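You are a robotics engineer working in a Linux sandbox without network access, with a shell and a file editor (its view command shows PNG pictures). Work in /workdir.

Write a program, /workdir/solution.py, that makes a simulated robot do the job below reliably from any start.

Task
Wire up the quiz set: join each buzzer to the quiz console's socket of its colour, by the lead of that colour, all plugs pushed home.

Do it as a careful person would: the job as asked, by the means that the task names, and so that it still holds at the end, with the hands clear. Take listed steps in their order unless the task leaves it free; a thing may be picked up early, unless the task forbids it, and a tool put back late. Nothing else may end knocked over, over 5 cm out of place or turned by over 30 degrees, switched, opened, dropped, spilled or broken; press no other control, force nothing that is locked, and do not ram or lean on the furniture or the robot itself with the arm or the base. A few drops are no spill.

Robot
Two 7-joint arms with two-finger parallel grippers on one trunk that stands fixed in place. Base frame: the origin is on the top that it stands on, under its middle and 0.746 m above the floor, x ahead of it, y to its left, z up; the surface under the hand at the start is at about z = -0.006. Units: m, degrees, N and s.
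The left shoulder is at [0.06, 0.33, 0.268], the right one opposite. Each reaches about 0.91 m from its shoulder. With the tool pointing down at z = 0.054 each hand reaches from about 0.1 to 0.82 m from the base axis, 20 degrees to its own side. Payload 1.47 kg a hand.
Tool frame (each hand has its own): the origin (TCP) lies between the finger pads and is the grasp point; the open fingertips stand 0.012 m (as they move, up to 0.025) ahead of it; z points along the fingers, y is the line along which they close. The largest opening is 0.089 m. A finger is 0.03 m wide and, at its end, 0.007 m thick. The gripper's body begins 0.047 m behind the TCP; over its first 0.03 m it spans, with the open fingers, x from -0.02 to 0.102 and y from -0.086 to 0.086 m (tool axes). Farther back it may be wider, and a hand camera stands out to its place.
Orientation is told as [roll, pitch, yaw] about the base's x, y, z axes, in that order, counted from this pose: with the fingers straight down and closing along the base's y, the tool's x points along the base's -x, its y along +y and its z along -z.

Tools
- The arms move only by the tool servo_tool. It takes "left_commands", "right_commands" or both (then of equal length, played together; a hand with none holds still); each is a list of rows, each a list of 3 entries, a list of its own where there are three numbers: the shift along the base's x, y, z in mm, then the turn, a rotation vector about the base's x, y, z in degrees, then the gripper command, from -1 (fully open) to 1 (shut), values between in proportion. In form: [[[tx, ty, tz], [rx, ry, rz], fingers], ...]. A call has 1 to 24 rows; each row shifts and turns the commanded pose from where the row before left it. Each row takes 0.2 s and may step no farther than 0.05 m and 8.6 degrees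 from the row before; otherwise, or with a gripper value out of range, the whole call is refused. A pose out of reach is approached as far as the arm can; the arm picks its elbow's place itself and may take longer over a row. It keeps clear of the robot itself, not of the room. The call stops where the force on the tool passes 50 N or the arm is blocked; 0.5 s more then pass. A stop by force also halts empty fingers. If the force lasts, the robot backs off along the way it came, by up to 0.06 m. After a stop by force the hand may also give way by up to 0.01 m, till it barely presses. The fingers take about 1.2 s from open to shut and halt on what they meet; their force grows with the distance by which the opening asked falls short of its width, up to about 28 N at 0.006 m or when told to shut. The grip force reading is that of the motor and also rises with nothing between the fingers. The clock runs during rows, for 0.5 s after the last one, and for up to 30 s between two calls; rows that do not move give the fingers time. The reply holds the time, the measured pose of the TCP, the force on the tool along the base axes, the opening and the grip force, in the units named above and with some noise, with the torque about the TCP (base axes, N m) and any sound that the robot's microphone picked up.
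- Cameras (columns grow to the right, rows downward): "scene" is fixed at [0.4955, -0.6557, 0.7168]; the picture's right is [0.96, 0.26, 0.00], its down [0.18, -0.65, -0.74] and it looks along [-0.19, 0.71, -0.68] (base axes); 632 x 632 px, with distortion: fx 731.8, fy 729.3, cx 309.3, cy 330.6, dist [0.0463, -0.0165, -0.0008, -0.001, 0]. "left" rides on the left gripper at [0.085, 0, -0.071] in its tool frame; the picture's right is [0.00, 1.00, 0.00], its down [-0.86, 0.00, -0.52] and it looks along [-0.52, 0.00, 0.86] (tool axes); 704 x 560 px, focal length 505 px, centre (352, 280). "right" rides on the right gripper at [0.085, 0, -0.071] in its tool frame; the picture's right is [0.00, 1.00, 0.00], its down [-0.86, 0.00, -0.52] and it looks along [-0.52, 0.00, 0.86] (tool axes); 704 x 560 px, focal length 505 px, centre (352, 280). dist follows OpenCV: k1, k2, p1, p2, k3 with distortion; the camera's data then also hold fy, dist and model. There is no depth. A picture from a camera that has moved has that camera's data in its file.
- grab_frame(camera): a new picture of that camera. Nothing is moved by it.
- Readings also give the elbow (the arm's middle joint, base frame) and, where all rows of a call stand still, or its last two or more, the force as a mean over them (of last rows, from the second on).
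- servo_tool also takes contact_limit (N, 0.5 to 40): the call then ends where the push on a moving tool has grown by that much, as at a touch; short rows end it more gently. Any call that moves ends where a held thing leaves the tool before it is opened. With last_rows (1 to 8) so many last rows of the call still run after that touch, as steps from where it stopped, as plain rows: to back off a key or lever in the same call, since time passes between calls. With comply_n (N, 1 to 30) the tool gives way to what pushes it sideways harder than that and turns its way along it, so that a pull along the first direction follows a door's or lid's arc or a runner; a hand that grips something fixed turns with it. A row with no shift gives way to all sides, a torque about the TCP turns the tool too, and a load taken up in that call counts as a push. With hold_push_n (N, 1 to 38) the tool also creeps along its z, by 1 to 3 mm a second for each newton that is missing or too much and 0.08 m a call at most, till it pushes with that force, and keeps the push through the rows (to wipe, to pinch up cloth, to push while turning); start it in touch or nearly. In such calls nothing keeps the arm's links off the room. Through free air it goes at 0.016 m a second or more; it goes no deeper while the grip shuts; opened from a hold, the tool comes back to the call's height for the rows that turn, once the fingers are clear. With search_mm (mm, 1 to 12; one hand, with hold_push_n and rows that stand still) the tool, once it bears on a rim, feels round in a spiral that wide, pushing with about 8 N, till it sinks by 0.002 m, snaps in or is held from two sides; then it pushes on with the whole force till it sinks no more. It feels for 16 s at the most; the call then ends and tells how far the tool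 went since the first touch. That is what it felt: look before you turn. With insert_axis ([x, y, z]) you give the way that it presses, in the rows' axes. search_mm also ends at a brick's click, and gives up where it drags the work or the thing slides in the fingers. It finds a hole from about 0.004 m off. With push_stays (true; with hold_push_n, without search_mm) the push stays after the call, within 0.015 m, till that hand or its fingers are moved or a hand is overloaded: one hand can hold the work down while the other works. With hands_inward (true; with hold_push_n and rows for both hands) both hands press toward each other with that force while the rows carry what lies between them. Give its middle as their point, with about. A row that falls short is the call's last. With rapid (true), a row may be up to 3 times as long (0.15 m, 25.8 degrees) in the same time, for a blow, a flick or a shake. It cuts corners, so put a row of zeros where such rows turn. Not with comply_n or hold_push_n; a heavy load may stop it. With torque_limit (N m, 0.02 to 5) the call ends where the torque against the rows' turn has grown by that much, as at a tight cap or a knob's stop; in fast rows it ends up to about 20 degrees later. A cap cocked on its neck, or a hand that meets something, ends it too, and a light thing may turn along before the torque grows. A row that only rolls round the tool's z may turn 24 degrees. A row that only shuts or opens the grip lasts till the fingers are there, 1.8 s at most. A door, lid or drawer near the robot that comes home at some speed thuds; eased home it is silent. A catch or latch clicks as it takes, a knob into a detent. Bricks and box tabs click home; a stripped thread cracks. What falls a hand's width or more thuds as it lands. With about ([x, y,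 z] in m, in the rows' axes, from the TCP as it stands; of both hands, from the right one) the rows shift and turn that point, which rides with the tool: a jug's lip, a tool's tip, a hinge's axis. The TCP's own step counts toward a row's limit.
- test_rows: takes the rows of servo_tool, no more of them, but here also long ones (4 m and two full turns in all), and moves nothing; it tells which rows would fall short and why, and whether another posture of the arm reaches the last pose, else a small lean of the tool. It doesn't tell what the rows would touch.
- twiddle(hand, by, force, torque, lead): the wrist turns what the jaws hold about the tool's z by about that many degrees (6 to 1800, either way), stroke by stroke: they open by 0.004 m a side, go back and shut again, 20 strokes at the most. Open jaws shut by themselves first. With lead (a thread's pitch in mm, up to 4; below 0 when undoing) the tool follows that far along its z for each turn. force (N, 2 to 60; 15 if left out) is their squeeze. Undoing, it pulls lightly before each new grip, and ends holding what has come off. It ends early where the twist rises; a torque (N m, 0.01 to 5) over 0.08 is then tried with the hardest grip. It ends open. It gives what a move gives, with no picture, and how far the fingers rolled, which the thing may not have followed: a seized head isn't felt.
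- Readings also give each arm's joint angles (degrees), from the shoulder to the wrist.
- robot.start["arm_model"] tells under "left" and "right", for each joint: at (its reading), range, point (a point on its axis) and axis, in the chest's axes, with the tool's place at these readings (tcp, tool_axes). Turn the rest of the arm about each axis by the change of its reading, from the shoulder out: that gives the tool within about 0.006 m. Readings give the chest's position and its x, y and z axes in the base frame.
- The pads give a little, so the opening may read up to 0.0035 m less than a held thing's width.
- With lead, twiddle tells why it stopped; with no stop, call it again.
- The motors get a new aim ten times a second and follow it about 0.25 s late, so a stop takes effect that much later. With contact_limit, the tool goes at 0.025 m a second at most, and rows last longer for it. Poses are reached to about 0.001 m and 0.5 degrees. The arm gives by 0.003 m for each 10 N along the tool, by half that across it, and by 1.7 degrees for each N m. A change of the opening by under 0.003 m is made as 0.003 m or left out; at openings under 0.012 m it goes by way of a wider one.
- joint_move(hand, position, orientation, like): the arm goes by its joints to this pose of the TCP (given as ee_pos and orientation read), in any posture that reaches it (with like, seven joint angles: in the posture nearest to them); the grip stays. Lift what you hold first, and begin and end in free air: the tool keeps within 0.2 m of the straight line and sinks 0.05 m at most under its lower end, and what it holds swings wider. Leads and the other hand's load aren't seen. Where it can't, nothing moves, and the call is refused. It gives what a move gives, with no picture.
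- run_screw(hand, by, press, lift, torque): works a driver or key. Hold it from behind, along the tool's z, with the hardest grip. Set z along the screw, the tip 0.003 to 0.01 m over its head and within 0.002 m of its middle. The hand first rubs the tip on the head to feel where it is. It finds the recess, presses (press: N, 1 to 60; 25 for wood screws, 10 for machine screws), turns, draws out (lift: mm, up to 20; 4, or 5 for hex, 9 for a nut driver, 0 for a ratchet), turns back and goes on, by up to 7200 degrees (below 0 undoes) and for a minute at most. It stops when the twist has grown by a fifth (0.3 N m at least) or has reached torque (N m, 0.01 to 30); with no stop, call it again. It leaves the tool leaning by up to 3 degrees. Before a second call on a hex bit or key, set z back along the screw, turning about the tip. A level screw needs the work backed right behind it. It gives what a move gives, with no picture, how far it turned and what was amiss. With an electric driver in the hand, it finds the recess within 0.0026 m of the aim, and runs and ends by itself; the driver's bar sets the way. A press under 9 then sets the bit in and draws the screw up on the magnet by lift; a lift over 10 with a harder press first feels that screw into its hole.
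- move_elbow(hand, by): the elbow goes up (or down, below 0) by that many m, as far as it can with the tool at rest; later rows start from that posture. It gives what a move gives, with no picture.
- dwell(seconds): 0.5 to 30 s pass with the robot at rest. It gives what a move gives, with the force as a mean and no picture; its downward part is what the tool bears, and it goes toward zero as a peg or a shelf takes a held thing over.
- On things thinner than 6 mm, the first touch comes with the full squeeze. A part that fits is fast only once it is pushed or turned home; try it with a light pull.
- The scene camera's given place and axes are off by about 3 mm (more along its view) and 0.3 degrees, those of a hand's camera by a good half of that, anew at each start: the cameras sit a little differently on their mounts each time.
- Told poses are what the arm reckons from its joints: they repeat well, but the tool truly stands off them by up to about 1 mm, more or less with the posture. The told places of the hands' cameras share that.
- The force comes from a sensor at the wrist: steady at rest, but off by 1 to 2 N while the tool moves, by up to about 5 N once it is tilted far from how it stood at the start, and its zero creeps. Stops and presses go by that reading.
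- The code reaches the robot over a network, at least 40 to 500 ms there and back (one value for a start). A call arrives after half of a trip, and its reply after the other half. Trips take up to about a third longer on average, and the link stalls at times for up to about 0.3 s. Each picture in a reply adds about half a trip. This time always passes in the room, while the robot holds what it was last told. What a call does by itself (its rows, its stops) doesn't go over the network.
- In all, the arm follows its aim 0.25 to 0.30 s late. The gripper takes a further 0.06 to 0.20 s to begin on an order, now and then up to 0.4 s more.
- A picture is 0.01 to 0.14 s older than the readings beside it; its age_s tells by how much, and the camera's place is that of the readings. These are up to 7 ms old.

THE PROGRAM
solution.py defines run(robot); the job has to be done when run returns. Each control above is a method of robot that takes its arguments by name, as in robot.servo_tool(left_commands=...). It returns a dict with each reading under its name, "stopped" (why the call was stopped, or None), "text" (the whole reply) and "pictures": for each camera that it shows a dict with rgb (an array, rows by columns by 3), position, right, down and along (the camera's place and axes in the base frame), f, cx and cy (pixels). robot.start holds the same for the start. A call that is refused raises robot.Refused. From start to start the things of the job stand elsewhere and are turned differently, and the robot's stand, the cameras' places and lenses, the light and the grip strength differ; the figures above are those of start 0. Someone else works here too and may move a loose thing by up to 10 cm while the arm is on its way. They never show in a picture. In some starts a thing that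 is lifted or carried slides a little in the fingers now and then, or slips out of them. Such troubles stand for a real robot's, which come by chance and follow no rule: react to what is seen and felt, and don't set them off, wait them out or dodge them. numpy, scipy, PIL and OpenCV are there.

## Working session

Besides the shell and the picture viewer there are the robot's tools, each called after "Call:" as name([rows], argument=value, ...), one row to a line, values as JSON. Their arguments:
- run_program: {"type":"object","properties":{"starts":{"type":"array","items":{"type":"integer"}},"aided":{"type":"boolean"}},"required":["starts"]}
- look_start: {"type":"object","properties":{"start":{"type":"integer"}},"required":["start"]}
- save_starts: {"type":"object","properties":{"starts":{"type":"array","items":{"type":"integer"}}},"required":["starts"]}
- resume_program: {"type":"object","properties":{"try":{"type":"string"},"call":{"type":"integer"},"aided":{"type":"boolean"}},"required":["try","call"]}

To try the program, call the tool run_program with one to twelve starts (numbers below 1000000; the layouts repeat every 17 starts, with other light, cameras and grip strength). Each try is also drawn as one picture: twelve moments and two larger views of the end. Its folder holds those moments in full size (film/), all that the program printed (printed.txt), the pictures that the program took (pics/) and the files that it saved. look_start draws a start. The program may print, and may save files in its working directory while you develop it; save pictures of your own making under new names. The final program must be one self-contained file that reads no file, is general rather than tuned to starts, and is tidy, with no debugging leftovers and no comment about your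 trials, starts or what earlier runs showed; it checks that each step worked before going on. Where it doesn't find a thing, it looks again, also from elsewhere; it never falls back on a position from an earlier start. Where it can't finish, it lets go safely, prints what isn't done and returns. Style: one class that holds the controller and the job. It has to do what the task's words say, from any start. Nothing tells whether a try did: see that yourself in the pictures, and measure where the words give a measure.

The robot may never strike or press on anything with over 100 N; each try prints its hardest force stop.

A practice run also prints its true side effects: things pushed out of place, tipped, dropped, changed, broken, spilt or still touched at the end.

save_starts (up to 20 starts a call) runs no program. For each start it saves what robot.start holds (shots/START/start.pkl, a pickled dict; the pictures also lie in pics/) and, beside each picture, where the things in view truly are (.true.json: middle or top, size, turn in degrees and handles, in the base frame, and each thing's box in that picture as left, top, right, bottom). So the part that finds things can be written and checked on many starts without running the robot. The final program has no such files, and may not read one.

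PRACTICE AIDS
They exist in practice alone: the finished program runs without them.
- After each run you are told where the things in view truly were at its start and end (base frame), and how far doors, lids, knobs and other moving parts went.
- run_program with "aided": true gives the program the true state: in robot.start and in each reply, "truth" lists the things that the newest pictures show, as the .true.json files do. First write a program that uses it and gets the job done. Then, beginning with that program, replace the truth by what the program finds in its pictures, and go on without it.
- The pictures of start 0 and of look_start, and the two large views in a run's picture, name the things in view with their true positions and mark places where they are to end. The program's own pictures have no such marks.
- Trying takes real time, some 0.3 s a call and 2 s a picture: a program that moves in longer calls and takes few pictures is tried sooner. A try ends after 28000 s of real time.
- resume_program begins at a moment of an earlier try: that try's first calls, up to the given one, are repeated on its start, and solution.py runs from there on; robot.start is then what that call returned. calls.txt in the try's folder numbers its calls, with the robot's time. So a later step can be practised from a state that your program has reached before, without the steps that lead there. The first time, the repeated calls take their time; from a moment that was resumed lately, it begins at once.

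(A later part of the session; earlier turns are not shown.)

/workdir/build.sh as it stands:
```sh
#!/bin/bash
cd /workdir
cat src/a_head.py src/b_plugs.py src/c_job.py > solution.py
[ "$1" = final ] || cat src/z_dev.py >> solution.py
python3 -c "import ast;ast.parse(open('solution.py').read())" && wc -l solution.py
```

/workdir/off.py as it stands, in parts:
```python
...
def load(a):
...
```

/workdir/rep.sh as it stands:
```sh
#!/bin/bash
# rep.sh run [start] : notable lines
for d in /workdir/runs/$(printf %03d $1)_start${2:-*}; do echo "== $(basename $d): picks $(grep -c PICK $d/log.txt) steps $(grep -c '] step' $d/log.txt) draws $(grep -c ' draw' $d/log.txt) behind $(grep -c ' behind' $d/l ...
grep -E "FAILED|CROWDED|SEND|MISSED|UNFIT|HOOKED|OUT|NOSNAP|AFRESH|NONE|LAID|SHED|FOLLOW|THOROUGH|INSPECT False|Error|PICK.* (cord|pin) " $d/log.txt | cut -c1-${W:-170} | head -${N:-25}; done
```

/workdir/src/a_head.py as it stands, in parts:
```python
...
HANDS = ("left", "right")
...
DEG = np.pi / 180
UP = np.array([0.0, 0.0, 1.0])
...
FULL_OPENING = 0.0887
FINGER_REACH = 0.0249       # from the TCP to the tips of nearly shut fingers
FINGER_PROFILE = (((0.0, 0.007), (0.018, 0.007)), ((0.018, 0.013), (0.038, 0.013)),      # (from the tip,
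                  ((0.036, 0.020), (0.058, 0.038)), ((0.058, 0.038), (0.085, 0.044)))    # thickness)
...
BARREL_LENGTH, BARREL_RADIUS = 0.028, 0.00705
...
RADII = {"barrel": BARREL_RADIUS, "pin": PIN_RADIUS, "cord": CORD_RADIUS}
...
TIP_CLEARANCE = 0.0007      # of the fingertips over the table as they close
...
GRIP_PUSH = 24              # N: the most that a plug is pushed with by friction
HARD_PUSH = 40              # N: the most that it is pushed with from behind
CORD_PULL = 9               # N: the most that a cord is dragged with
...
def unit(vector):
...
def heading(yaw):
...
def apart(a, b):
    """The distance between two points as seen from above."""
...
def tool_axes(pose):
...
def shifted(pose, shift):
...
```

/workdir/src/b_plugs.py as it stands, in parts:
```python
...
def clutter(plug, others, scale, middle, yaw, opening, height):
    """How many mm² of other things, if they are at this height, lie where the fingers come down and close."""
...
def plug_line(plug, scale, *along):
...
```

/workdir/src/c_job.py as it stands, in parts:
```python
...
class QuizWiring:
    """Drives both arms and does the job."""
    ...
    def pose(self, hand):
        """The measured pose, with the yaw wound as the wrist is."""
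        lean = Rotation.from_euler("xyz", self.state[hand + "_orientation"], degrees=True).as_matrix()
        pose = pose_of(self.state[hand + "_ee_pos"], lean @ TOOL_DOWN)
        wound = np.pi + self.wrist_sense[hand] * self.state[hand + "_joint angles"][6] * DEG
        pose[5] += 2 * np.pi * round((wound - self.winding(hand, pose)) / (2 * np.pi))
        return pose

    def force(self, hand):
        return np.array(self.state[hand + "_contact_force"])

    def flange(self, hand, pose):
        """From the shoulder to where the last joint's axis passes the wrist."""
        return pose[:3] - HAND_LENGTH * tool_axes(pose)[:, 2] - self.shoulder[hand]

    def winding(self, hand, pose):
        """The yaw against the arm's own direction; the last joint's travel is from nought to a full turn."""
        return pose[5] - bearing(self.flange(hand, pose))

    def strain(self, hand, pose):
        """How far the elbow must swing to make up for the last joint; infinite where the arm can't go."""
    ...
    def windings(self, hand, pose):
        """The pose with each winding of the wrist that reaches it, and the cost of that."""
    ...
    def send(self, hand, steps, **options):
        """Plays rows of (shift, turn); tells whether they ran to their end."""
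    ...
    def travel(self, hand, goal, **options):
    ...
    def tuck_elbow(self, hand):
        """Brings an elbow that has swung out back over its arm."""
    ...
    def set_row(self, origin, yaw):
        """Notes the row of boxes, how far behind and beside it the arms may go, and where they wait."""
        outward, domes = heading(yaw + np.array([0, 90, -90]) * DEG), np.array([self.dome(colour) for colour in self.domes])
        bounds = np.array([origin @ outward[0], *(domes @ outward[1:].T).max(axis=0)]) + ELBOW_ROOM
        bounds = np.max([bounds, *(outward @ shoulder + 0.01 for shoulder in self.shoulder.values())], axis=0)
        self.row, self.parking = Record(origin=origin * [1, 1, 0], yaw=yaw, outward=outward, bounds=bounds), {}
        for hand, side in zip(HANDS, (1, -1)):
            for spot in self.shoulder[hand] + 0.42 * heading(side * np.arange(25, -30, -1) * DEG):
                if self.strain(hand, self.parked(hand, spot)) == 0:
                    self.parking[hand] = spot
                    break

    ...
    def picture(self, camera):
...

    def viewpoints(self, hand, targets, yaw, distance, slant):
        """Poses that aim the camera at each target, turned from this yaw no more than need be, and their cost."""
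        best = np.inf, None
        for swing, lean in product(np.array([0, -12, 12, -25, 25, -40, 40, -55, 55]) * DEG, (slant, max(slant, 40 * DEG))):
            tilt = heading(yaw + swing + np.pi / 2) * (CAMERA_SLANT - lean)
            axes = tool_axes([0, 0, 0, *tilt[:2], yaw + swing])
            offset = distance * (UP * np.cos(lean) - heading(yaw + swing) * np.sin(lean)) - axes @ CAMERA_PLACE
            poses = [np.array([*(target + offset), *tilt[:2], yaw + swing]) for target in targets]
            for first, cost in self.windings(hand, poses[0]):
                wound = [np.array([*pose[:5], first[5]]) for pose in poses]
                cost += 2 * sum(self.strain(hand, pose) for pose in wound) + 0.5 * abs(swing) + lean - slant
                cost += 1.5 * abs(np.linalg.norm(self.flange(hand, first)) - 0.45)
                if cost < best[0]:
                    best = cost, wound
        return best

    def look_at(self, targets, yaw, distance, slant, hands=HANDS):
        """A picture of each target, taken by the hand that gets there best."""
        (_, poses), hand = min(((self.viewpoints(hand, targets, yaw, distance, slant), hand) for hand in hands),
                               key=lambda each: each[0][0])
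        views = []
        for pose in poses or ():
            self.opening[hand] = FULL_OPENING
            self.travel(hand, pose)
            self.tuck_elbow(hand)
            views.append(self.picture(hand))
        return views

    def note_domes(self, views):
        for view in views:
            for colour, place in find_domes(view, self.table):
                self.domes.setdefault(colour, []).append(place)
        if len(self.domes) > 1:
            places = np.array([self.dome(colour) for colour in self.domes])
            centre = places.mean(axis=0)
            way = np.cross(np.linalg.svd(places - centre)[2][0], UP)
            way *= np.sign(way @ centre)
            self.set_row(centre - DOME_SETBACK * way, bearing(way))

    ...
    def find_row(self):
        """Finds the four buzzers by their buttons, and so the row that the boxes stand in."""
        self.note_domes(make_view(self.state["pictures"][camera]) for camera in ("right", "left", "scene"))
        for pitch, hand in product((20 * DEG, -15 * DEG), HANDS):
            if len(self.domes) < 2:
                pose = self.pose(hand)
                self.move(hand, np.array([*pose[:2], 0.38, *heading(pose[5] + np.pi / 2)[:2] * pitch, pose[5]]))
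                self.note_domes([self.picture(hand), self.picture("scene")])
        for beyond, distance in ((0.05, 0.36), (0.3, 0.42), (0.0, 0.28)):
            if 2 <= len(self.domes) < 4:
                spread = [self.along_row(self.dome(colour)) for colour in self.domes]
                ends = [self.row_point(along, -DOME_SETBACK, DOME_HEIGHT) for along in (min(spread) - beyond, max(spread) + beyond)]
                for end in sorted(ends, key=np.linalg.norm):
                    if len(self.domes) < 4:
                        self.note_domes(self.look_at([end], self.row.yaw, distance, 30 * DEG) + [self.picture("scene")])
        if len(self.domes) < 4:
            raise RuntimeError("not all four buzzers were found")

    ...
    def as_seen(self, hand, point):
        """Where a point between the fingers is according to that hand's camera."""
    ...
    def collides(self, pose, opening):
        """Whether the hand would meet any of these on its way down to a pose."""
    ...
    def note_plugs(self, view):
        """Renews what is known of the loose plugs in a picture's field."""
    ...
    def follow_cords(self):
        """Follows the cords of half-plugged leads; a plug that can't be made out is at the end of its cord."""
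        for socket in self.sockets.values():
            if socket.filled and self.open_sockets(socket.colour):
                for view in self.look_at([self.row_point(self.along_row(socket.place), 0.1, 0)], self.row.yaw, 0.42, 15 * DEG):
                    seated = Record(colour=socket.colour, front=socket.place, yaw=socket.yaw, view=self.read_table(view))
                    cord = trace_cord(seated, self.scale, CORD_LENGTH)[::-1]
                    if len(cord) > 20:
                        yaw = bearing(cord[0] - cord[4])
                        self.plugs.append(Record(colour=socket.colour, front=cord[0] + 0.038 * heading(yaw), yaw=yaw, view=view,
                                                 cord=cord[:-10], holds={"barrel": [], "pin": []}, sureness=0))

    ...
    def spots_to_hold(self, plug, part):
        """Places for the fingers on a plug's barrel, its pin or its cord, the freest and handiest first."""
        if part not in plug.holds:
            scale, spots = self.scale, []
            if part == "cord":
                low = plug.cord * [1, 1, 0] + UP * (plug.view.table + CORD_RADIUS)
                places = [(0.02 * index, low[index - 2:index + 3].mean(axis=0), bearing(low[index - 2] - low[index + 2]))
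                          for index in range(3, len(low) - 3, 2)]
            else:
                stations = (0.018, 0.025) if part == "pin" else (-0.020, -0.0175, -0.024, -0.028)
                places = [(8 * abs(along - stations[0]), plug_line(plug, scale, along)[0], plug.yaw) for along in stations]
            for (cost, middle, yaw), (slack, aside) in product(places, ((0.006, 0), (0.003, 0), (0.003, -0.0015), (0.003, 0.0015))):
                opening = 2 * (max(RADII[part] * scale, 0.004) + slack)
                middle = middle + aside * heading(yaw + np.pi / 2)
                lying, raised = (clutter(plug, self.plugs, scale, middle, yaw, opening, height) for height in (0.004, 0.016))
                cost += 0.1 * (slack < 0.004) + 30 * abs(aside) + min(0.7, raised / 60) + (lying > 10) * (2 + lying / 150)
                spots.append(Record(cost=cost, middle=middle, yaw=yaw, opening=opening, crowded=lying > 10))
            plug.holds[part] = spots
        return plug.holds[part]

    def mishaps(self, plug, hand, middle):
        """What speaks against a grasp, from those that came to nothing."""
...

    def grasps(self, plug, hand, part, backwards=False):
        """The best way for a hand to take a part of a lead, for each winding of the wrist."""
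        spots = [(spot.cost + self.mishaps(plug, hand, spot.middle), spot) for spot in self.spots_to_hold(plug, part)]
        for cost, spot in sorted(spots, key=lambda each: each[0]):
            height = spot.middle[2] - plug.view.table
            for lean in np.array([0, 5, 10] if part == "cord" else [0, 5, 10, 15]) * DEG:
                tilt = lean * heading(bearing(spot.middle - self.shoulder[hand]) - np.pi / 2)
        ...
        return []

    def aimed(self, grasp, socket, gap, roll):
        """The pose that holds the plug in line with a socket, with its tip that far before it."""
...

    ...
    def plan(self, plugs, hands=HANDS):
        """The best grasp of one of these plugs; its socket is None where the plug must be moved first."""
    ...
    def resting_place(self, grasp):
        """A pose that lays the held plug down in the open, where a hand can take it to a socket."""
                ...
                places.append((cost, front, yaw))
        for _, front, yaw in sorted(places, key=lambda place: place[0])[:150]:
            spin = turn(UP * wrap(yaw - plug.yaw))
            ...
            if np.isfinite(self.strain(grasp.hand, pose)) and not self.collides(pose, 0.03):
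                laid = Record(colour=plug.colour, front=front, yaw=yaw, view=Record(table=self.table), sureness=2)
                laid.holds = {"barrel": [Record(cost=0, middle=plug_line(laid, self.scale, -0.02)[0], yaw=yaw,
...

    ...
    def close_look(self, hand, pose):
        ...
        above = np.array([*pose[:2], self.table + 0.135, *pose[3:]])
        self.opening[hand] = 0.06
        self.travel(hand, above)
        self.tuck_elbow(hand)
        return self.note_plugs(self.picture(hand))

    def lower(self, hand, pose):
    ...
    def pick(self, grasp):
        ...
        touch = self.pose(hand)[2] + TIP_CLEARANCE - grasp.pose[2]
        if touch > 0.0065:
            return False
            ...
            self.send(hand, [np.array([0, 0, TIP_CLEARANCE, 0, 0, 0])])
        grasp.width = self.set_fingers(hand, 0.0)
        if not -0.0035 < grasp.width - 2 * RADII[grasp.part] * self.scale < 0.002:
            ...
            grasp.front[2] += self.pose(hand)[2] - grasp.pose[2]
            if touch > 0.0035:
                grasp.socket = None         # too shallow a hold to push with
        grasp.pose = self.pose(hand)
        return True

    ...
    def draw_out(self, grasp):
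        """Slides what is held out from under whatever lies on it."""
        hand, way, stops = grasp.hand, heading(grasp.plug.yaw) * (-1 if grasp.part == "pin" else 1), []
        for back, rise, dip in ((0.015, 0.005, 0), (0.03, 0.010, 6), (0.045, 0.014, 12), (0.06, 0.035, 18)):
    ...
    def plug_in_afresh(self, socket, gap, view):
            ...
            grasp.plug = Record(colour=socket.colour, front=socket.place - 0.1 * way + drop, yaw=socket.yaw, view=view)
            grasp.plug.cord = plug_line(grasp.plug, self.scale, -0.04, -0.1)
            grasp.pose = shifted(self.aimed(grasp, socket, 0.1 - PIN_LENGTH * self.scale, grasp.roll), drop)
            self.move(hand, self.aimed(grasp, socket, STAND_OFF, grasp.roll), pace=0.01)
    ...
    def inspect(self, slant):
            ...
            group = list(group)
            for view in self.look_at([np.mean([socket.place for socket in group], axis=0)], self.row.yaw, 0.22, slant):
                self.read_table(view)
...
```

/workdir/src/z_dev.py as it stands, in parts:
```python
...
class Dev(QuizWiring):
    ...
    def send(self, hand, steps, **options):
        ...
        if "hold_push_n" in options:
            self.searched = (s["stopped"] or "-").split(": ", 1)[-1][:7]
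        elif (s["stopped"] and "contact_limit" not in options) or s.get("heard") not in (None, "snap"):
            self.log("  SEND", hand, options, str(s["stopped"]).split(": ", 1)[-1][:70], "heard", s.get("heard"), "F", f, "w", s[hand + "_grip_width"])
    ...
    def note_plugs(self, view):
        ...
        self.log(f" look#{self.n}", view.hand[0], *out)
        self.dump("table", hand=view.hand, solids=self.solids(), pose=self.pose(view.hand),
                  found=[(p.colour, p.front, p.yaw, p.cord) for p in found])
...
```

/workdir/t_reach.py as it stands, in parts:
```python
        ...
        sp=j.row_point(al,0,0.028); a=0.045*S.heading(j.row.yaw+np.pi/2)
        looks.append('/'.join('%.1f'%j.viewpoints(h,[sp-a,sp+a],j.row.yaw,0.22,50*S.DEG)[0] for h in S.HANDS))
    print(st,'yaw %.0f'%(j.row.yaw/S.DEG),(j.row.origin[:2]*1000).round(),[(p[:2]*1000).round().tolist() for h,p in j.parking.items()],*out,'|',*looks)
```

```bash
cd /workdir && sed -i 's/solids=self.solids()/solids=[tuple(x) for x in self.solids()]/' src/z_dev.py && ./build.sh dev && cat runs/013_start*/log.txt | grep -v "sock (" | grep "^\[" | cut -c1-200
```

```text
1636 solution.py
[24s c16] sockets: n 8 scale 1.002 table {'right': -5.8, 'left': -5.5} row yaw -84.7 {'left': [441.0, 507.0], 'right': [477.0, -279.0]}
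[24s c16] survey 
[26s c18]  look#7 l r(0.512,0.015;-66|2.0) r(0.448,-0.014;-68|2.0) y(0.668,0.117;-84|2.3) y(0.759,0.037;-82|2.3)
[26s c18] Traceback (most recent call last):
[26s c18] END real 19
[18s c15] sockets: n 8 scale 1.003 table {'right': -7.8, 'left': -9.4} row yaw -4.7 {'left': [478.0, 374.0], 'right': [440.0, -508.0]}
[18s c15] survey 
[20s c17]  look#7 l r(0.473,-0.019;-20|2.1) y(0.292,0.119;-5|2.3) y(0.283,0.193;-6|2.3)
[20s c17] Traceback (most recent call last):
[20s c17] END real 15
[27s c18] sockets: n 8 scale 1.019 table {'left': -2.9, 'right': -4.6} row yaw -95.1 {'left': [441.0, 507.0], 'right': [477.0, -381.0]}
[27s c18] survey 
[34s c21]  look#9 l r(0.658,-0.128;-94|2.0) r(0.588,-0.121;-96|1.9) y(0.806,-0.199;-51|2.3) y(0.857,-0.116;-70|2.2)
[34s c21] Traceback (most recent call last):
[34s c21] END real 24
```

Call:
run_program(starts=[1,6,4], aided=true)

```text
start 1: the program ran to its end; ended at 476 s after 309 calls; force stops 0; side effects: none; picture: runs/014_start1/film.png
truly, at the start (base frame, m): yellow lead middle [0.727, 0.207, -0.004]; yellow plug middle [0.667, 0.12, 0.001], turned -174.0 degrees; yellow plug middle [0.758, 0.04, 0.001], turned -172.0 degrees; red lead middle [0.429, 0.122, -0.003]; red plug middle [0.445, -0.011, 0.001], turned -158.0 degrees; red plug middle [0.51, 0.018, 0.001], turned -156.0 degrees; blue lead middle [0.295, 0.11, -0.003]; blue plug middle [0.382, 0.018, 0.001], turned -155.0 degrees; blue plug middle [0.328, -0.019, 0.001], turned -150.0 degrees; green lead middle [0.187, 0.157, -0.002]; green plug middle [0.18, 0.043, 0.001], turned 141.0 degrees; green plug middle [0.136, 0.031, 0.001], turned 178.0 degrees
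truly, at the end (base frame, m): yellow lead middle [0.573, 0.05, 0.005]; yellow plug middle [0.516, -0.087, 0.022], turned -175.0 degrees; yellow plug middle [0.645, -0.074, 0.022], turned -175.0 degrees; red lead middle [0.582, 0.017, 0.006]; red plug middle [0.469, -0.091, 0.022], turned -175.0 degrees; red plug middle [0.779, -0.063, 0.022], turned -175.0 degrees; blue lead middle [0.283, -0.001, 0.007]; blue plug middle [0.112, -0.119, 0.022], turned -176.0 degrees; green lead middle [0.289, 0.025, 0.004]; green plug middle [0.375, -0.099, 0.022], turned -175.0 degrees; green plug middle [0.246, -0.109, 0.022], turned -175.0 degrees
All eight plugs are home.

start 6: the program ran to its end; ended at 970 s after 560 calls; force stops 0; side effects: none; picture: runs/014_start6/film.png
truly, at the start (base frame, m): yellow lead middle [0.777, -0.037, -0.003]; yellow plug middle [0.806, -0.194, 0.002], turned -140.0 degrees; yellow plug middle [0.858, -0.11, 0.002], turned -160.0 degrees; red lead middle [0.636, 0.01, -0.002]; red plug middle [0.591, -0.115, 0.002], turned 175.0 degrees; red plug middle [0.661, -0.122, 0.002], turned 176.0 degrees; blue lead middle [0.496, 0.025, -0.001]; blue plug middle [0.517, -0.062, 0.002], turned 153.0 degrees; blue plug middle [0.462, -0.13, 0.002], turned 174.0 degrees; green lead middle [0.206, 0.124, -0.003]; green plug middle [0.235, -0.027, 0.002], turned -175.0 degrees; green plug middle [0.134, 0.015, 0.002], turned 161.0 degrees
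truly, at the end (base frame, m): yellow lead middle [0.643, -0.079, 0.004]; yellow plug middle [0.58, -0.199, 0.023], turned 175.0 degrees; yellow plug middle [0.708, -0.21, 0.023], turned 174.0 degrees; red lead middle [0.666, -0.107, 0.012]; red plug middle [0.532, -0.196, 0.023], turned 175.0 degrees; red plug middle [0.842, -0.223, 0.023], turned 176.0 degrees; blue lead middle [0.356, -0.076, 0.007]; blue plug middle [0.484, -0.191, 0.023], turned 175.0 degrees; blue plug middle [0.175, -0.162, 0.023], turned 174.0 degrees; green lead middle [0.381, -0.05, 0.005]; green plug middle [0.436, -0.187, 0.023], turned 175.0 degrees; green plug middle [0.309, -0.175, 0.023], turned 175.0 degrees
Not seen to be home: red lead at the buzzer

start 4: the program ran to its end; ended at 423 s after 265 calls; force stops 1, the hardest at 56 N; side effects: none; picture: runs/014_start4/film.png
truly, at the start (base frame, m): yellow lead middle [0.162, 0.154, -0.007]; yellow plug middle [0.289, 0.119, -0.002], turned -94.0 degrees; yellow plug middle [0.28, 0.194, -0.002], turned -94.0 degrees; red lead middle [0.334, -0.012, -0.007]; red plug middle [0.444, -0.083, -0.002], turned -111.0 degrees; red plug middle [0.469, -0.018, -0.002], turned -110.0 degrees; blue lead middle [0.236, -0.295, -0.007]; blue plug middle [0.343, -0.277, -0.002], turned -99.0 degrees; blue plug middle [0.373, -0.304, -0.002], turned -83.0 degrees; green lead middle [0.267, -0.533, -0.007]; green plug middle [0.396, -0.423, -0.002], turned -65.0 degrees; green plug middle [0.364, -0.528, -0.002], turned -42.0 degrees
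truly, at the end (base frame, m): yellow lead middle [0.355, -0.01, 0.002]; yellow plug middle [0.476, -0.077, 0.019], turned -95.0 degrees; yellow plug middle [0.486, 0.052, 0.019], turned -95.0 degrees; red lead middle [0.369, 0.038, 0.0]; red plug middle [0.471, -0.124, 0.019], turned -95.0 degrees; red plug middle [0.497, 0.186, 0.019], turned -95.0 degrees; blue lead middle [0.342, -0.302, 0.003]; blue plug middle [0.468, -0.171, 0.019], turned -94.0 degrees; blue plug middle [0.441, -0.481, 0.019], turned -95.0 degrees; green lead middle [0.381, -0.233, 0.014]; green plug middle [0.464, -0.218, 0.019], turned -95.0 degrees; green plug middle [0.451, -0.347, 0.019], turned -95.0 degrees
All eight plugs are home.
```

```bash
cd /workdir; N=60 W=200 ./rep.sh 14; grep -B6 -A6 "passed its limit" runs/014_start4/log.txt | cut -c1-200
```

```text
== 014_start1: picks 9 steps 14 draws 2 behind 3 surveys 1 [476s c309] END real 534
[227s c144] PICK#24 ok r blue pin (428,-50,20|0,0,314) None o20 c2.7  dz 0.4 w 6.0
[246s c149]   LAID (321,-56,115|0,0,275)
[451s c295] INSPECT False
== 014_start4: picks 9 steps 11 draws 1 behind 2 surveys 1 [423s c265] END real 418
[343s c213]   LAID (342,-293,110|0,0,335)
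== 014_start6: picks 17 steps 21 draws 6 behind 7 surveys 8 [970s c560] END real 1015
[271s c180] PICK#26 ok r blue cord (445,-64,21|0,0,306) None o20 c2.8  dz 0.3 w 3.6
[289s c186]   LAID (422,-18,115|1,0,301)
[372s c238] PICK#33 ok r blue pin (496,-134,20|0,0,239) None o20 c2.8  dz 0.8 w 5.9
[389s c244]   LAID (473,-141,115|0,0,240)
[455s c293] PICK#38 ok r yellow cord (770,-158,23|1,-5,314) None o20 c3.2  dz 0.1 w 3.6
[473s c299]   LAID (691,-86,115|-3,-4,269)
[530s c336] survey THOROUGH
[575s c357] PICK#48 FAILED r yellow cord (739,0,24|4,-9,342) None o20 c3.9  dz 0.4 w 0.0
[602s c372] PICK#51 FAILED r yellow cord (730,1,24|4,-9,343) None o20 c4.3  dz 0.4 w 0.0
[631s c387] PICK#54 FAILED r yellow cord (745,-8,24|4,-9,332) None o20 c4.5  dz 0.3 w 0.0
[635s c391] survey THOROUGH
[684s c412] PICK#61 ok l yellow cord (735,-6,23|-4,-9,-19) None o20 c4.5  dz 0.0 w 2.8
[704s c418]   LAID (731,-4,115|-5,-9,-19)
[731s c431] PICK#64 FAILED r yellow cord (772,-72,24|3,-9,276) None o20 c4.6  dz 0.1 w 0.0
[760s c444] PICK#66 ok l yellow cord (713,0,22|-2,-4,-18) None o20 c4.8  dz -0.2 w 3.1
[780s c450]   LAID (710,3,113|-2,-4,-18)
[830s c479]   MISSED right (708,-193,115|0,-1,265) at (709,-188,116|0,-1,265) [ -3  47  24  71 -19  65 -63] []
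[868s c504] INSPECT False
[887s c515] INSPECT False
[907s c526] INSPECT False
[927s c537] INSPECT False
[947s c548] INSPECT False
[968s c559] INSPECT False
```

```bash
cd /workdir && sed -n '/c18[0-9]/,/c23[0-9]/p' runs/014_start4/log.txt | cut -c1-200; echo; sed -n '/c2[78][0-9]/,$p' runs/014_start6/log.txt | grep -v "seat#[89]\|seat#1[0-9][0-9]" | cut -c1-160
```

```text
[291s c181] step r blue barrel (357,-308,16|0,0,8) buzzer 1.08
[292s c183]  look#26 r g(0.384,-0.425;-39|1.8) b(0.378,-0.310;-23|2.0)
[292s c183] step r green barrel (371,-414,16|0,0,321) console 1.22
[302s c186]  look#27 r g(0.383,-0.423;-39|2.0)
[310s c191] PICK#27 ok r green barrel (367,-410,16|0,0,321) ('console', 0) o26 c1.0  dz 0.2 w 14.0
[314s c193]   grip#28 ok  prior [-20.1  -1.6  16.8] fit [-20.1  -1.7  16.8] 0.1 true [-20.7  -0.4  18.7] 0 F0
[328s c202]   push in it sank [29.5  0.4  0.2] snap peak 13
[330s c204] step r blue barrel (360,-302,16|0,0,337) buzzer 1.24
[332s c206]  look#29 r b(0.377,-0.309;-25|2.0)
[338s c210] PICK#29 ok r blue barrel (355,-298,16|0,0,335) None o26 c1.2  dz 4.4 w 14.0
[340s c211]   draw 13.5
[343s c213]   LAID (342,-293,110|0,0,335)
[344s c215]  look#30 r b(0.347,-0.352;-53|1.9)
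[344s c215] step r blue barrel (334,-336,16|0,0,307) buzzer 1.50
[346s c217]  look#31 r b(0.346,-0.351;-53|2.1)
[354s c222] PICK#31 ok r blue barrel (334,-334,16|0,0,307) ('buzzer', 0) o26 c1.5  dz -0.1 w 14.0
[358s c224]   grip#32 ok  prior [-20.1  -1.7  16.8] fit [-19.8  -1.6  16.9] -0.3 true [-20.9   0.1  18.7] 0 F0
[371s c233]   push in it sank [20.1  0.8  0.7] nosnap peak 24

[444s c286]   behind blue console 10.4 snap peak 38
[444s c286] step r yellow cord (770,-156,23|1,-5,315) None 3.22
[447s c288]  look#38 r y(0.807,-0.199;-50|2.2) y(0.854,-0.117;-75|1.9)BAD[-0.1 -6.4]-5
[455s c293] PICK#38 ok r yellow cord (770,-158,23|1,-5,314) None o20 c3.2  dz 0.1 w 3.6
[460s c294]   draw 60.6
[473s c299]   LAID (691,-86,115|-3,-4,269)
[474s c301]  look#39 r y(0.682,-0.162;-108|2.1) y(0.858,-0.112;-53|1.9)
[474s c301] step r yellow barrel (688,-143,21|0,0,252) console 0.97
[477s c303]  look#40 r y(0.682,-0.162;-107|2.1)
[485s c308] PICK#40 ok r yellow barrel (688,-143,21|0,0,253) ('console', 0) o26 c1.0  dz 0.0 w 14.0
[488s c310]   grip#41 ok  prior [-20.4  -2.6  18.4] fit [-20.1  -2.4  18.1] -0.5 true [-21.4  -0.4  18.3] 0 F0
[512s c321]   push in it sank [26.7  0.4  0.1] nosnap peak 25
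[515s c324]   seat#42 yellow console 4.0 true 1.1
[530s c336]   behind yellow console 4.0 snap peak 11
[530s c336] survey THOROUGH
[537s c339]  look#43 l
[545s c342]  look#44 r
[547s c344]  look#45 r
[550s c346]  look#46 r y(0.858,-0.110;-28|1.8)
[550s c346] survey 
[558s c349]  look#47 l y(0.859,-0.113;-28|2.1)
[558s c349] step r yellow cord (739,0,24|4,-9,342) None 3.96
[566s c352]  look#48 r
[575s c357] PICK#48 FAILED r yellow cord (739,0,24|4,-9,342) None o20 c3.9  dz 0.4 w 0.0
[579s c361]  look#49 r
[579s c361] survey 
[586s c364]  look#50 l y(0.860,-0.115;-26|2.1)
[586s c364] step r yellow cord (730,1,24|4,-9,343) None 4.26
[594s c367]  look#51 r
[602s c372] PICK#51 FAILED r yellow cord (730,1,24|4,-9,343) None o20 c4.3  dz 0.4 w 0.0
[606s c376]  look#52 r
[606s c376] survey 
[613s c379]  look#53 l y(0.858,-0.113;-22|2.1)
[613s c379] step r yellow cord (745,-8,24|4,-9,332) None 4.48
[621s c382]  look#54 r
[631s c387] PICK#54 FAILED r yellow cord (745,-8,24|4,-9,332) None o20 c4.5  dz 0.3 w 0.0
[635s c391]  look#55 r y(0.860,-0.114;-19|2.1)
[635s c391] survey THOROUGH
[644s c394]  look#56 l
[647s c396]  look#57 l
[655s c399]  look#58 r
[657s c401]  look#59 r y(0.859,-0.111;-19|1.8)
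[657s c401] survey 
[665s c404]  look#60 l y(0.860,-0.115;-19|2.1)
[665s c404] step l yellow cord (724,-3,23|-4,-9,-17) None 4.67
[676s c407]  look#61 l y(0.862,-0.115;-19|2.1)
[684s c412] PICK#61 ok l yellow cord (735,-6,23|-4,-9,-19) None o20 c4.5  dz 0.0 w 2.8
[688s c413]   draw 59.5
[704s c418]   LAID (731,-4,115|-5,-9,-19)
[705s c420]  look#62 l
[705s c420] survey 
[715s c423]  look#63 l y(0.839,-0.135;-29|2.1)
[715s c423] step r yellow cord (773,-74,24|3,-9,277) None 4.63
[722s c426]  look#64 r y(0.838,-0.132;-29|1.9)
[731s c431] PICK#64 FAILED r yellow cord (772,-72,24|3,-9,276) None o20 c4.6  dz 0.1 w 0.0
[737s c435]  look#65 r y(0.838,-0.132;-29|1.9)
[737s c435] step l yellow cord (713,0,22|-2,-4,-18) None 4.98
[752s c439]  look#66 l
[760s c444] PICK#66 ok l yellow cord (713,0,22|-2,-4,-18) None o20 c4.8  dz -0.2 w 3.1
[764s c445]   draw 59.9
[780s c450]   LAID (710,3,113|-2,-4,-18)
[782s c452]  look#67 l y(0.795,-0.172;-46|2.3)
[782s c452] step r yellow barrel (774,-152,23|1,-5,314) buzzer 2.63
[790s c455]  look#68 r y(0.793,-0.171;-47|2.1)
[790s c455] step r yellow barrel (775,-157,24|2,-10,313) None 4.66
[792s c457]  look#69 r y(0.792,-0.171;-47|2.1)
[800s c462] PICK#69 ok r yellow barrel (777,-157,23|1,-5,313) ('buzzer', 0) o26 c2.5  dz 0.3 w 14.3
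[804s c464]   grip#70 ok  prior [-20.4  -2.4  21.5] fit [-21.2  -2.5  21.5] 0.7 true [-22.2   0.5  22.5] 0 F0
[827s c477]   push in it sank [25.8 -0.1 -1. ] nosnap peak 25
[830s c479]   MISSED right (708,-193,115|0,-1,265) at (709,-188,116|0,-1,265) [ -3  47  24  71 -19  65 -63] []
[830s c480]   seat#71 yellow buzzer 2.3 true 2.5
[843s c491]   behind yellow buzzer 2.3 snap peak 9
[855s c496]   seat#72 blue buzzer 0.3 true 0.7
[857s c498]   seat#73 green buzzer 0.1 true -0.2
[865s c502]   seat#74 green console 0.3 true -1.3
[865s c502]   seat#74 blue console 0.2 true -1.1
[865s c502]   seat#74 red console 0.4 true -2.2
[865s c502]   seat#74 yellow console 0.8 true -0.9
[868s c504]   seat#75 yellow buzzer 1.2 true 1.5
[868s c504] INSPECT False
[875s c507]   seat#76 blue buzzer 0.1 true 0.7
[877s c509]   seat#77 green buzzer 0.3 true -0.2
[885s c513]   seat#78 green console 1.9 true -1.3
[885s c513]   seat#78 blue console 0.4 true -1.1
[885s c513]   seat#78 red console 0.7 true -2.2
[885s c513]   seat#78 yellow console 0.7 true -0.9
[887s c515]   seat#79 yellow buzzer 1.0 true 1.5
[887s c515] INSPECT False
[907s c526] INSPECT False
[927s c537] INSPECT False
[947s c548] INSPECT False
[968s c559] INSPECT False
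[970s c560] END real 1015
```

```bash
cd /workdir && grep -v "servo_tool$\|grab_frame$\|move_elbow$" runs/014_start4/calls.txt | cut -c1-200 | head -30; sed -n 205,215p runs/014_start4/calls.txt; ls runs/014_start4 | grep -v "pkl\|bin"; cat runs/014_start4/printed.txt; grep "peak" runs/014_start4/log.txt | cut -c1-100;  python3 showpk.py view/a.png 3 0.7 14.4:29 14.4:30 14.6:47 14.6:48 14.6:64 14.6:65
```

```text
205 331.9 s servo_tool
206 331.9 s grab_frame
207 333.6 s servo_tool
208 334.8 s servo_tool
209 337.1 s servo_tool
210 338.5 s servo_tool
211 340.0 s servo_tool
212 341.3 s servo_tool
213 342.9 s servo_tool
214 343.9 s servo_tool
215 344.0 s grab_frame
calls.txt
film
film.png
log.txt
pics
printed.txt
solution.py
All eight plugs are home.
[86s c46]   push in it sank [28.7  0.1  0.1] snap peak 13
[120s c70]   push in it sank [30.3 -0.1 -0.4] snap peak 23
[158s c93]   push in it sank [20.4  0.5  0.3] nosnap peak 26
[179s c110]   behind red buzzer 9.1 snap peak 25
[211s c132]   push in it sank [29.9 -0.1  0.2] snap peak 24
[248s c156]   push in it sank [29.1 -0.1  0. ] snap peak 18
[287s c179]   push in it sank [28.5 -0.2 -0.6] snap peak 14
[328s c202]   push in it sank [29.5  0.4  0.2] snap peak 13
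[371s c233]   push in it sank [20.1  0.8  0.7] nosnap peak 24
[400s c252]   behind blue buzzer 9.5 snap peak 20
```

View /workdir/view/a.png

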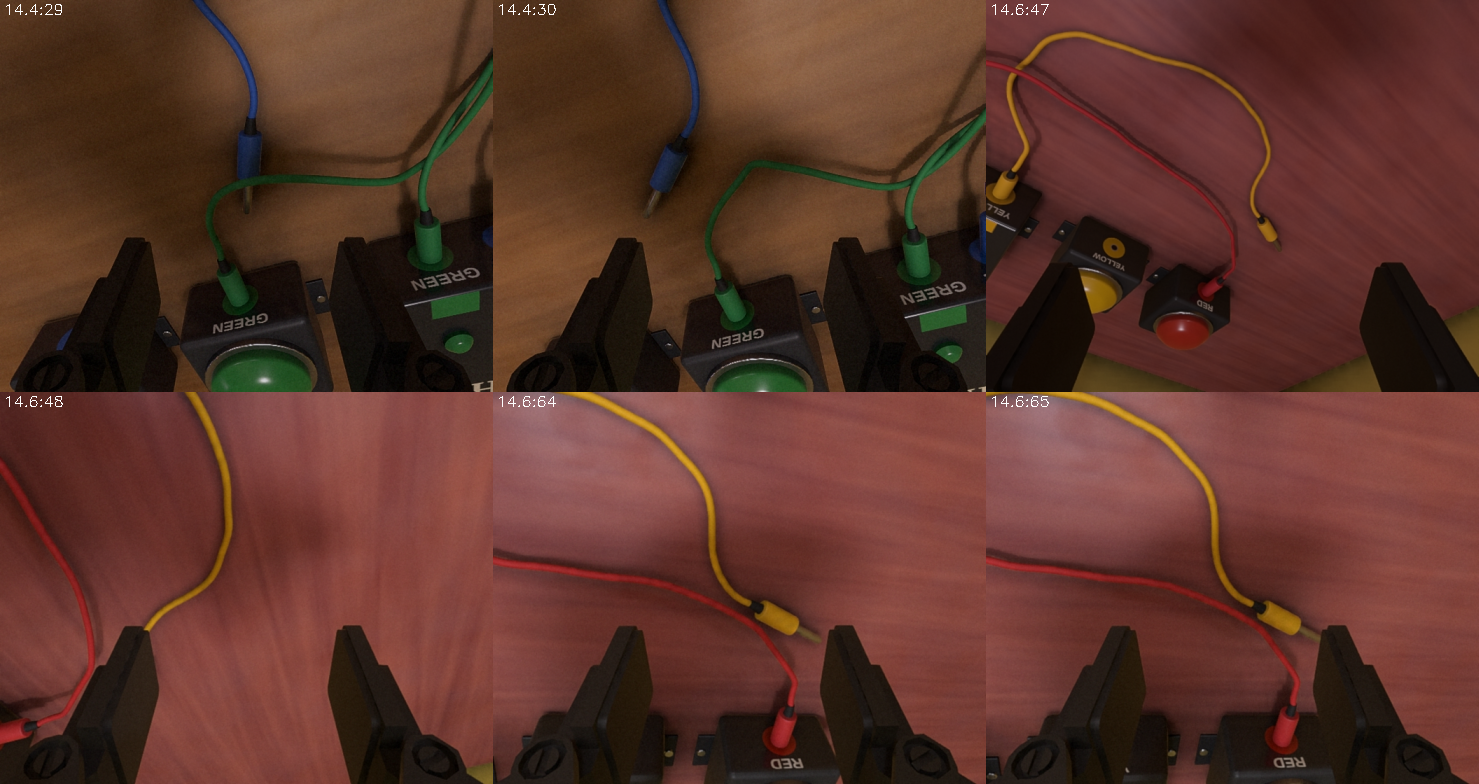

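```bash
cd /workdir && sed -n '/c26[0-9]/,$p' runs/014_start1/log.txt | cut -c1-160; grep -B8 "peak 38" runs/014_start6/log.txt | cut -c1-160; grep -h "seat#" runs/01[24]*/log.txt | awk '{print $6, $8}' | sort -n | awk '{printf "%s/%s ", $1,$2}'
```

```text
[401s c260]  look#38 l y(0.761,0.038;-36|2.1)
[401s c260] step l yellow cord (718,69,20|0,0,314) None 3.10
[403s c262]  look#39 l y(0.760,0.039;-36|2.1)
[403s c262] step l yellow barrel (742,51,22|-2,-5,324) buzzer 1.19
[405s c264]  look#40 l y(0.759,0.039;-36|2.1)
[413s c269] PICK#40 ok l yellow barrel (741,51,22|-2,-5,324) ('buzzer', 0) o26 c1.2  dz 0.0 w 13.9
[417s c271]   grip#41 ok  prior [-20.1   0.8  21.7] fit [-20.6   1.2  22.1] 5.2 true [-20.9   0.3  22.9] 0 F0
[433s c283]   push in it sank [29.4  1.   0.2] snap peak 21
[439s c287]   seat#42 blue buzzer 0.9 true -0.7
[441s c289]   seat#43 green buzzer 0.1 true -3.3
[449s c293]   seat#44 green console -0.1 true -1.1
[449s c293]   seat#44 blue console 0.2 true -1.2
[449s c293]   seat#44 red console 0.3 true -1.3
[449s c293]   seat#44 yellow console 0.4 true -1.3
[451s c295]   seat#45 yellow buzzer 0.4 true -1.2
[451s c295] INSPECT False
[459s c298]   seat#46 blue buzzer 0.9 true -0.7
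[461s c300]   seat#47 green buzzer 0.0 true -3.3
[468s c304]   seat#48 green console 1.4 true -1.1
[468s c304]   seat#48 blue console 0.3 true -1.2
[468s c304]   seat#48 red console 0.8 true -1.3
[468s c304]   seat#48 yellow console 0.3 true -1.3
[471s c306]   seat#49 yellow buzzer 0.1 true -1.2
[473s c308]   seat#50 red buzzer 1.0 true -1.4
[473s c308] INSPECT True
[476s c309] END real 534
[389s c244]   LAID (473,-141,115|0,0,240)
[390s c246]  look#34 r b(0.496,-0.141;-119|2.0)
[390s c246] step r blue barrel (505,-124,21|0,0,241) console 0.98
[392s c248]  look#35 r b(0.495,-0.142;-118|1.9)
[400s c253] PICK#35 ok r blue barrel (505,-124,21|0,0,242) ('console', 0) o20 c1.0  dz 0.2 w 14.0
[403s c255]   grip#36 ok  prior [-20.4  -2.5  18.4] fit [-19.3  -2.6  18.3] 12.5 true [-19.5  -0.4  17.2] 13 F0
[419s c265]   push in it sank [19.8 -0.2  0.3] nosnap peak 24
[422s c268]   seat#37 blue console 10.4 true 10.0
[444s c286]   behind blue console 10.4 snap peak 38
-0.3/0.4 -0.1/-1.1 -0.1/1.7 -0.1/1.7 -0.1/2.0 -0.1/2.7 -0.0/0.0 -0.0/0.8 0.0/-3.3 0.0/0.4 0.0/0.7 0.0/0.9 0.1/-0.2 0.1/-0.2 0.1/-0.2 0.1/-1.2 0.1/-3.3 0.1/0.4 0.1/0.6 0.1/0.7 0.1/0.7 0.1/0.9 0.1/0.9 0.2/-0.2 0.2/-1.0 0.2/-1.1 0.2/-1.2 0.2/-1.5 0.2/0.4 0.2/0.7 0.2/0.7 0.2/0.8 0.2/1.3 0.2/1.3 0.2/2.7 0.3/-0.0 0.3/-0.2 0.3/-0.2 0.3/-0.4 0.3/-1.1 0.3/-1.2 0.3/-1.3 0.3/-1.3 0.3/-1.3 0.3/-1.3 0.3/-1.3 0.3/-1.8 0.3/-2.2 0.3/-2.7 0.3/0.7 0.3/0.7 0.4/-0.2 0.4/-0.4 0.4/-1.1 0.4/-1.1 0.4/-1.1 0.4/-1.1 0.4/-1.2 0.4/-1.3 0.4/-1.3 0.4/-1.3 0.4/-1.3 0.4/-1.7 0.4/-2.2 0.4/-2.2 0.4/-2.2 0.4/0.9 0.5/-1.1 0.5/0.2 0.5/1.3 0.6/-0.0 0.6/-0.6 0.6/-2.1 0.6/0.4 0.6/1.3 0.6/3.1 0.7/-0.9 0.7/-0.9 0.7/-0.9 0.7/-0.9 0.7/-1.6 0.7/-2.2 0.7/0.6 0.8/-0.9 0.8/-0.9 0.8/-1.2 0.8/-1.3 0.8/-1.8 0.8/-2.2 0.8/0.9 0.9/-0.7 0.9/-0.7 0.9/1.5 0.9/1.5 0.9/1.9 1.0/-1.4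 1.0/-1.6 1.0/1.5 1.0/1.5 1.1/0.6 1.1/1.5 1.1/2.7 1.2/1.5 1.4/-0.8 1.4/-1.1 1.4/1.2 1.5/-1.4 1.5/1.2 1.6/-1.3 1.9/-1.3 2.3/2.5 2.9/0.6 4.0/1.1 6.0/4.6 7.1/5.7 7.9/8.7 8.0/8.7 8.1/8.1 8.3/6.3 8.3/8.7 8.7/12.2 8.7/9.7 8.9/7.8 9.0/11.7 9.0/9.3 9.1/6.8 9.1/6.8 9.2/9.3 9.3/7.7 9.3/8.1 9.3/9.0 9.4/9.9 9.5/11.0 9.5/7.7 9.5/9.2 9.6/9.1 9.6/9.4 9.9/11.9 9.9/7.5 9.9/9.8 10.0/9.8 10.2/11.7 10.4/10.0 10.4/11.1 10.9/12.8 11.7/10.1 
```

```bash
cd /workdir && cat > ed.py <<'E'
class Ed:
    def __init__(s,p): s.p='/workdir/src/'+p; s.s=open(s.p).read()
    def rep(s,a,b,new):
        i=s.s.index(a); j=s.s.index(b,i); s.s=s.s[:i]+new+s.s[j:]
    def sub(s,a,b,n=1):
        assert s.s.count(a)>=1,a
        assert n==0 or s.s.count(a)==n,(a,s.s.count(a))
        s.s=s.s.replace(a,b)
    def save(s): open(s.p,'w').write(s.s)
E
python3 - <<'E'
from ed import Ed
e=Ed('c_job.py')
e.rep('    def look_at(','    def note_domes(','''    def look_at(self, targets, distance, slant, hands=HANDS):
        """A picture of each target by the hand that gets there best; it aims nearer the row's middle if it must."""
        inward = unit((self.row.origin - targets[0]) * [1, 1, 0] + 1e-9)
        for shift in np.outer((0.0, 0.05, 0.1), inward):
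            (_, poses), hand = min(((self.viewpoints(hand, targets + shift, distance, slant), hand) for hand in hands),
                                   key=lambda each: each[0][0])
            if poses:
                return [self.look_from(hand, pose, FULL_OPENING) for pose in poses]
        return []

    def look_from(self, hand, pose, opening):
        self.opening[hand] = opening
        self.travel(hand, pose)
        self.tuck_elbow(hand)
        return self.picture(hand)

''')
e.sub("def viewpoints(self, hand, targets, yaw, distance, slant):","def viewpoints(self, hand, targets, distance, slant):")
e.sub('''turned from this yaw no more than need be, and their cost."""
        best = np.inf, None
''','''facing the row as squarely as they can, and their cost."""
        best, yaw = (np.inf, None), self.row.yaw
''')
e.sub("], self.row.yaw, distance,","], distance,",0)
e.sub("], self.row.yaw, 0.42,","], 0.42,")
e.sub("], self.row.yaw, 0.22,","], 0.22,")
e.sub('''        self.opening[hand] = 0.06
        self.travel(hand, above)
        self.tuck_elbow(hand)
        return self.note_plugs(self.picture(hand))
''','''        return self.note_plugs(self.look_from(hand, above, 0.06))
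''')
e.rep("                lying, raised = (clutter(","            plug.holds[part] = spots",'''                hanging = any(socket.filled and apart(socket.place, middle) < 0.17 for socket in self.sockets.values())
                crowd = max(clutter(plug, self.plugs, scale, middle, yaw, opening, height)
                            for height in (0.004, 0.011, 0.019, 0.027)[:2 + 2 * hanging])
                cost += 0.1 * (slack < 0.004) + 30 * abs(aside) + crowd / 100 + 2.5 * (crowd > 10)
                spots.append(Record(cost=cost, middle=middle, yaw=yaw, opening=opening, crowded=crowd > 10))
''')
e.rep('    def grasps(','    def aimed(','''    def hold_poses(self, hand, spot, yaw, radius):
        """Poses that put the fingertips on the table round a spot: upright first, then leaning out to reach farther."""
        outward = unit((spot.middle - self.shoulder[hand]) * [1, 1, 0])
        lengthwise = heading(yaw) * np.sign(heading(yaw) @ outward)
        for lean, way in [(0.0, outward), *product(np.array([5, 10, 15, 20]) * DEG, (lengthwise, outward))]:
            pose = np.array([0, 0, 0, *(lean * np.cross(way, UP))[:2], yaw])
            axes = tool_axes(pose)
            lifted = (spot.opening / 2 + FINGER_PROFILE[0][0][1]) * abs(axes[2, 1])
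            if lifted < 0.55 * radius:
                depth = FINGER_REACH - (spot.height - TIP_CLEARANCE - lifted - 0.015 * abs(axes[2, 0])) / np.cos(lean)
                pose[:3] = np.array([*spot.middle[:2], self.table + spot.height]) - depth * axes[:, 2]
                yield pose, lean

    def grasps(self, plug, hand, part, backwards=False):
        """The best way for a hand to take a part of a lead, for each winding of the wrist."""
        spots = [(spot.cost + self.mishaps(plug, hand, spot.middle), spot) for spot in self.spots_to_hold(plug, part)]
        for cost, spot in sorted(spots, key=lambda each: each[0]):
            for pose, lean in self.hold_poses(hand, spot, spot.yaw + np.pi * backwards, RADII[part]):
                ways = list(self.windings(hand, pose))
                if ways and self.collides(pose, spot.opening):
                    break
                if ways:
                    axes, front = tool_axes(pose), np.array([*plug.front[:2], self.table + BARREL_RADIUS * self.scale])
                    cost += 2 * lean + 0.3 * backwards + max(0.0, 1.6 - plug.sureness)
                    return [Record(plug=plug, hand=hand, part=part, pose=wound, socket=None, weight=1.0, lean=lean,
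                                   middle=spot.middle, opening=spot.opening, crowded=spot.crowded, cost=cost + extra,
                                   front=self.as_seen(hand, (front - pose[:3]) @ axes), axis=heading(plug.yaw) @ axes)
                            for wound, extra in ways]
        return []

''')
e.sub("spots.append(Record(cost=cost, middle=middle, yaw=yaw, opening=opening, crowded=crowd > 10))","spots.append(Record(cost=cost, middle=middle, height=middle[2] - plug.view.table, yaw=yaw,\n                                    opening=opening, crowded=crowd > 10))")
e.sub('''yaw=yaw,
                                                opening=0.03, crowded=False)]}''','''yaw=yaw,
                                                height=BARREL_RADIUS, opening=0.03, crowded=False)]}''')
e.sub("laid = Record(colour=plug.colour, front=front, yaw=yaw, view=Record(table=self.table), sureness=2)","laid = Record(colour=plug.colour, front=front, yaw=yaw, sureness=2)")
e.sub("        for _, front, yaw in sorted(places, key=lambda place: place[0])[:150]:","        steers = apart(grasp.middle, plug.front) < 0.095\n        for _, front, yaw in sorted(places, key=lambda place: place[0])[:150 * steers]:")
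e.sub('''                    return pose
        return grasp.pose
''','''                    return pose
        for back in (0.14, 0.1, 0.06)[2 * steers:]:
            pose = shifted(grasp.pose, -back * self.lie(grasp))
            if np.isfinite(self.strain(grasp.hand, pose)) and not self.collides(pose, 0.03):
                return pose
        return grasp.pose

    def lie(self, grasp):
        """The way from the fingers to the barrel of the plug that they draw along."""
        if grasp.part == "cord":
            return unit((plug_line(grasp.plug, self.scale, -BARREL_LENGTH)[0] - grasp.middle) * [1, 1, 0])
        return heading(grasp.plug.yaw) * (-1 if grasp.part == "pin" else 1)
''')
e.sub('''hand, way, stops = grasp.hand, heading(grasp.plug.yaw) * (-1 if grasp.part == "pin" else 1), []''',"hand, way, stops = grasp.hand, self.lie(grasp), []")
e.sub("            grasp.plug.cord = plug_line(grasp.plug, self.scale, -0.04, -0.1)\n","            grasp.plug.cord, grasp.middle = plug_line(grasp.plug, self.scale, -0.04, -0.1), grasp.plug.front\n")
e.rep("        if touch > 0.0065:","        grasp.width = self.set","""        if touch > (0.003 if self.table_touched else 0.0065):
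            return False
        if not grasp.lean:
            self.send(hand, [np.array([0, 0, TIP_CLEARANCE, 0, 0, 0])])
""")
e.sub('''            if touch > 0.0035:
                grasp.socket = None         # too shallow a hold to push with
''','')
e.save()
e=Ed('a_head.py'); e.sub("HARD_PUSH = 40 ","HARD_PUSH = 42 "); e.save()
e=Ed('z_dev.py'); e.sub('''(s["stopped"] and "contact_limit" not in options)''','''(s["stopped"] and (options.get("contact_limit") != 3 or "passed" in s["stopped"]))''')
e.sub('''            self.searched = (s["stopped"] or "-").split(": ", 1)[-1][:7]''','''            self.searched = (s["stopped"] or "-").split(": ", 1)[-1]
            self.searched = self.searched[:7] if "sank" in self.searched else "ODD " + self.searched[:90]''')
e.save()
E
sed -i 's/SHED|/SHED|ODD|/' rep.sh; sed -i 's/\[sp-a,sp+a\],j.row.yaw,/[sp-a,sp+a],/' t_reach.py; grep -n "look_at(" src/c_job.py; ./build.sh dev
cat > t_plan.py <<'E'
# t_plan.py RUN.START:n jobcall : plan from a dumped picture
from off import *
import time
a=sys.argv[1]; d,v=load(a); r=a.split(':')[0].split('.')
jobs=sorted(glob.glob(f"runs/{int(r[0]):03d}_start{r[1]}/job_*.bin")); jb=[f for f in jobs if int(f[-8:-4])<=int(sys.argv[2])][-1]
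j=S.QuizWiring.__new__(S.QuizWiring); vars(j).update(pickle.load(open(jb,'rb')),state=d['state'],plugs=[],setbacks=[])
t=time.time(); f=j.note_plugs(v); print([(p.colour,p.front.round(3),round(p.yaw/S.DEG)) for p in f],'%.1fs'%(time.time()-t))
for p in f:
    t=time.time(); g=j.plan([p])
    print(p.colour,g and (g.hand,g.part,(g.pose[:3]*1000).round(),(g.pose[3:]/S.DEG).round(),g.socket and g.socket.box,round(g.cost,2),g.crowded),'%.1fs'%(time.time()-t))
    if g and not g.socket:
        t=time.time(); q=j.resting_place(g); print('  rest',(q[:3]*1000).round(),(q[3:]/S.DEG).round(),'%.1fs'%(time.time()-t))
E
python3 t_plan.py 14.4:29 206; python3 t_plan.py 14.6:47 349;  python3 t_plan.py 14.6:38 288; python3 t_plan.py 14.6:65 435
```

```text
203:    def look_at(self, targets, distance, slant, hands=HANDS):
254:                        self.note_domes(self.look_at([end], distance, 30 * DEG) + [self.picture("scene")])
261:        for view in self.look_at([spot - aside, spot + aside], distance, slant, hands):
389:                for view in self.look_at([self.row_point(along, ahead, 0)], distance, slant * DEG):
396:                for view in self.look_at([self.row_point(self.along_row(socket.place), 0.1, 0)], 0.42, 15 * DEG):
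810:            for view in self.look_at([np.mean([socket.place for socket in group], axis=0)], 0.22, slant):
1656 solution.py
[('blue', array([ 0.377, -0.309, -0.   ]), 335)] 0.4s
blue ('right', 'barrel', array([ 352., -297.,   16.]), array([  0.,  -0., 335.]), 'buzzer', np.float64(1.41), False) 0.1s
[('yellow', array([ 0.859, -0.113,  0.003]), 332)] 0.4s
yellow ('left', 'cord', array([769., -12.,  24.]), array([-13., -15., 319.]), None, np.float64(4.2), False) 1.3s
  rest [689. 103.  24.] [-13. -15. 319.] 0.2s
[('yellow', array([ 0.807, -0.199,  0.002]), 310), ('yellow', array([ 0.854, -0.117,  0.002]), 285)] 0.4s
yellow ('right', 'barrel', array([ 790., -184.,   24.]), array([  2., -10., 310.]), None, np.float64(3.21), False) 0.6s
  rest [ 689. -120.   24.] [ -6.  -8. 265.] 0.1s
yellow None 0.5s
[('yellow', array([ 0.838, -0.132,  0.002]), 331)] 0.4s
yellow ('left', 'cord', array([759., -25.,  24.]), array([-16., -13., 309.]), None, np.float64(4.19), False) 1.1s
  rest [689.  97.  24.] [-16. -13. 309.] 0.2s
```

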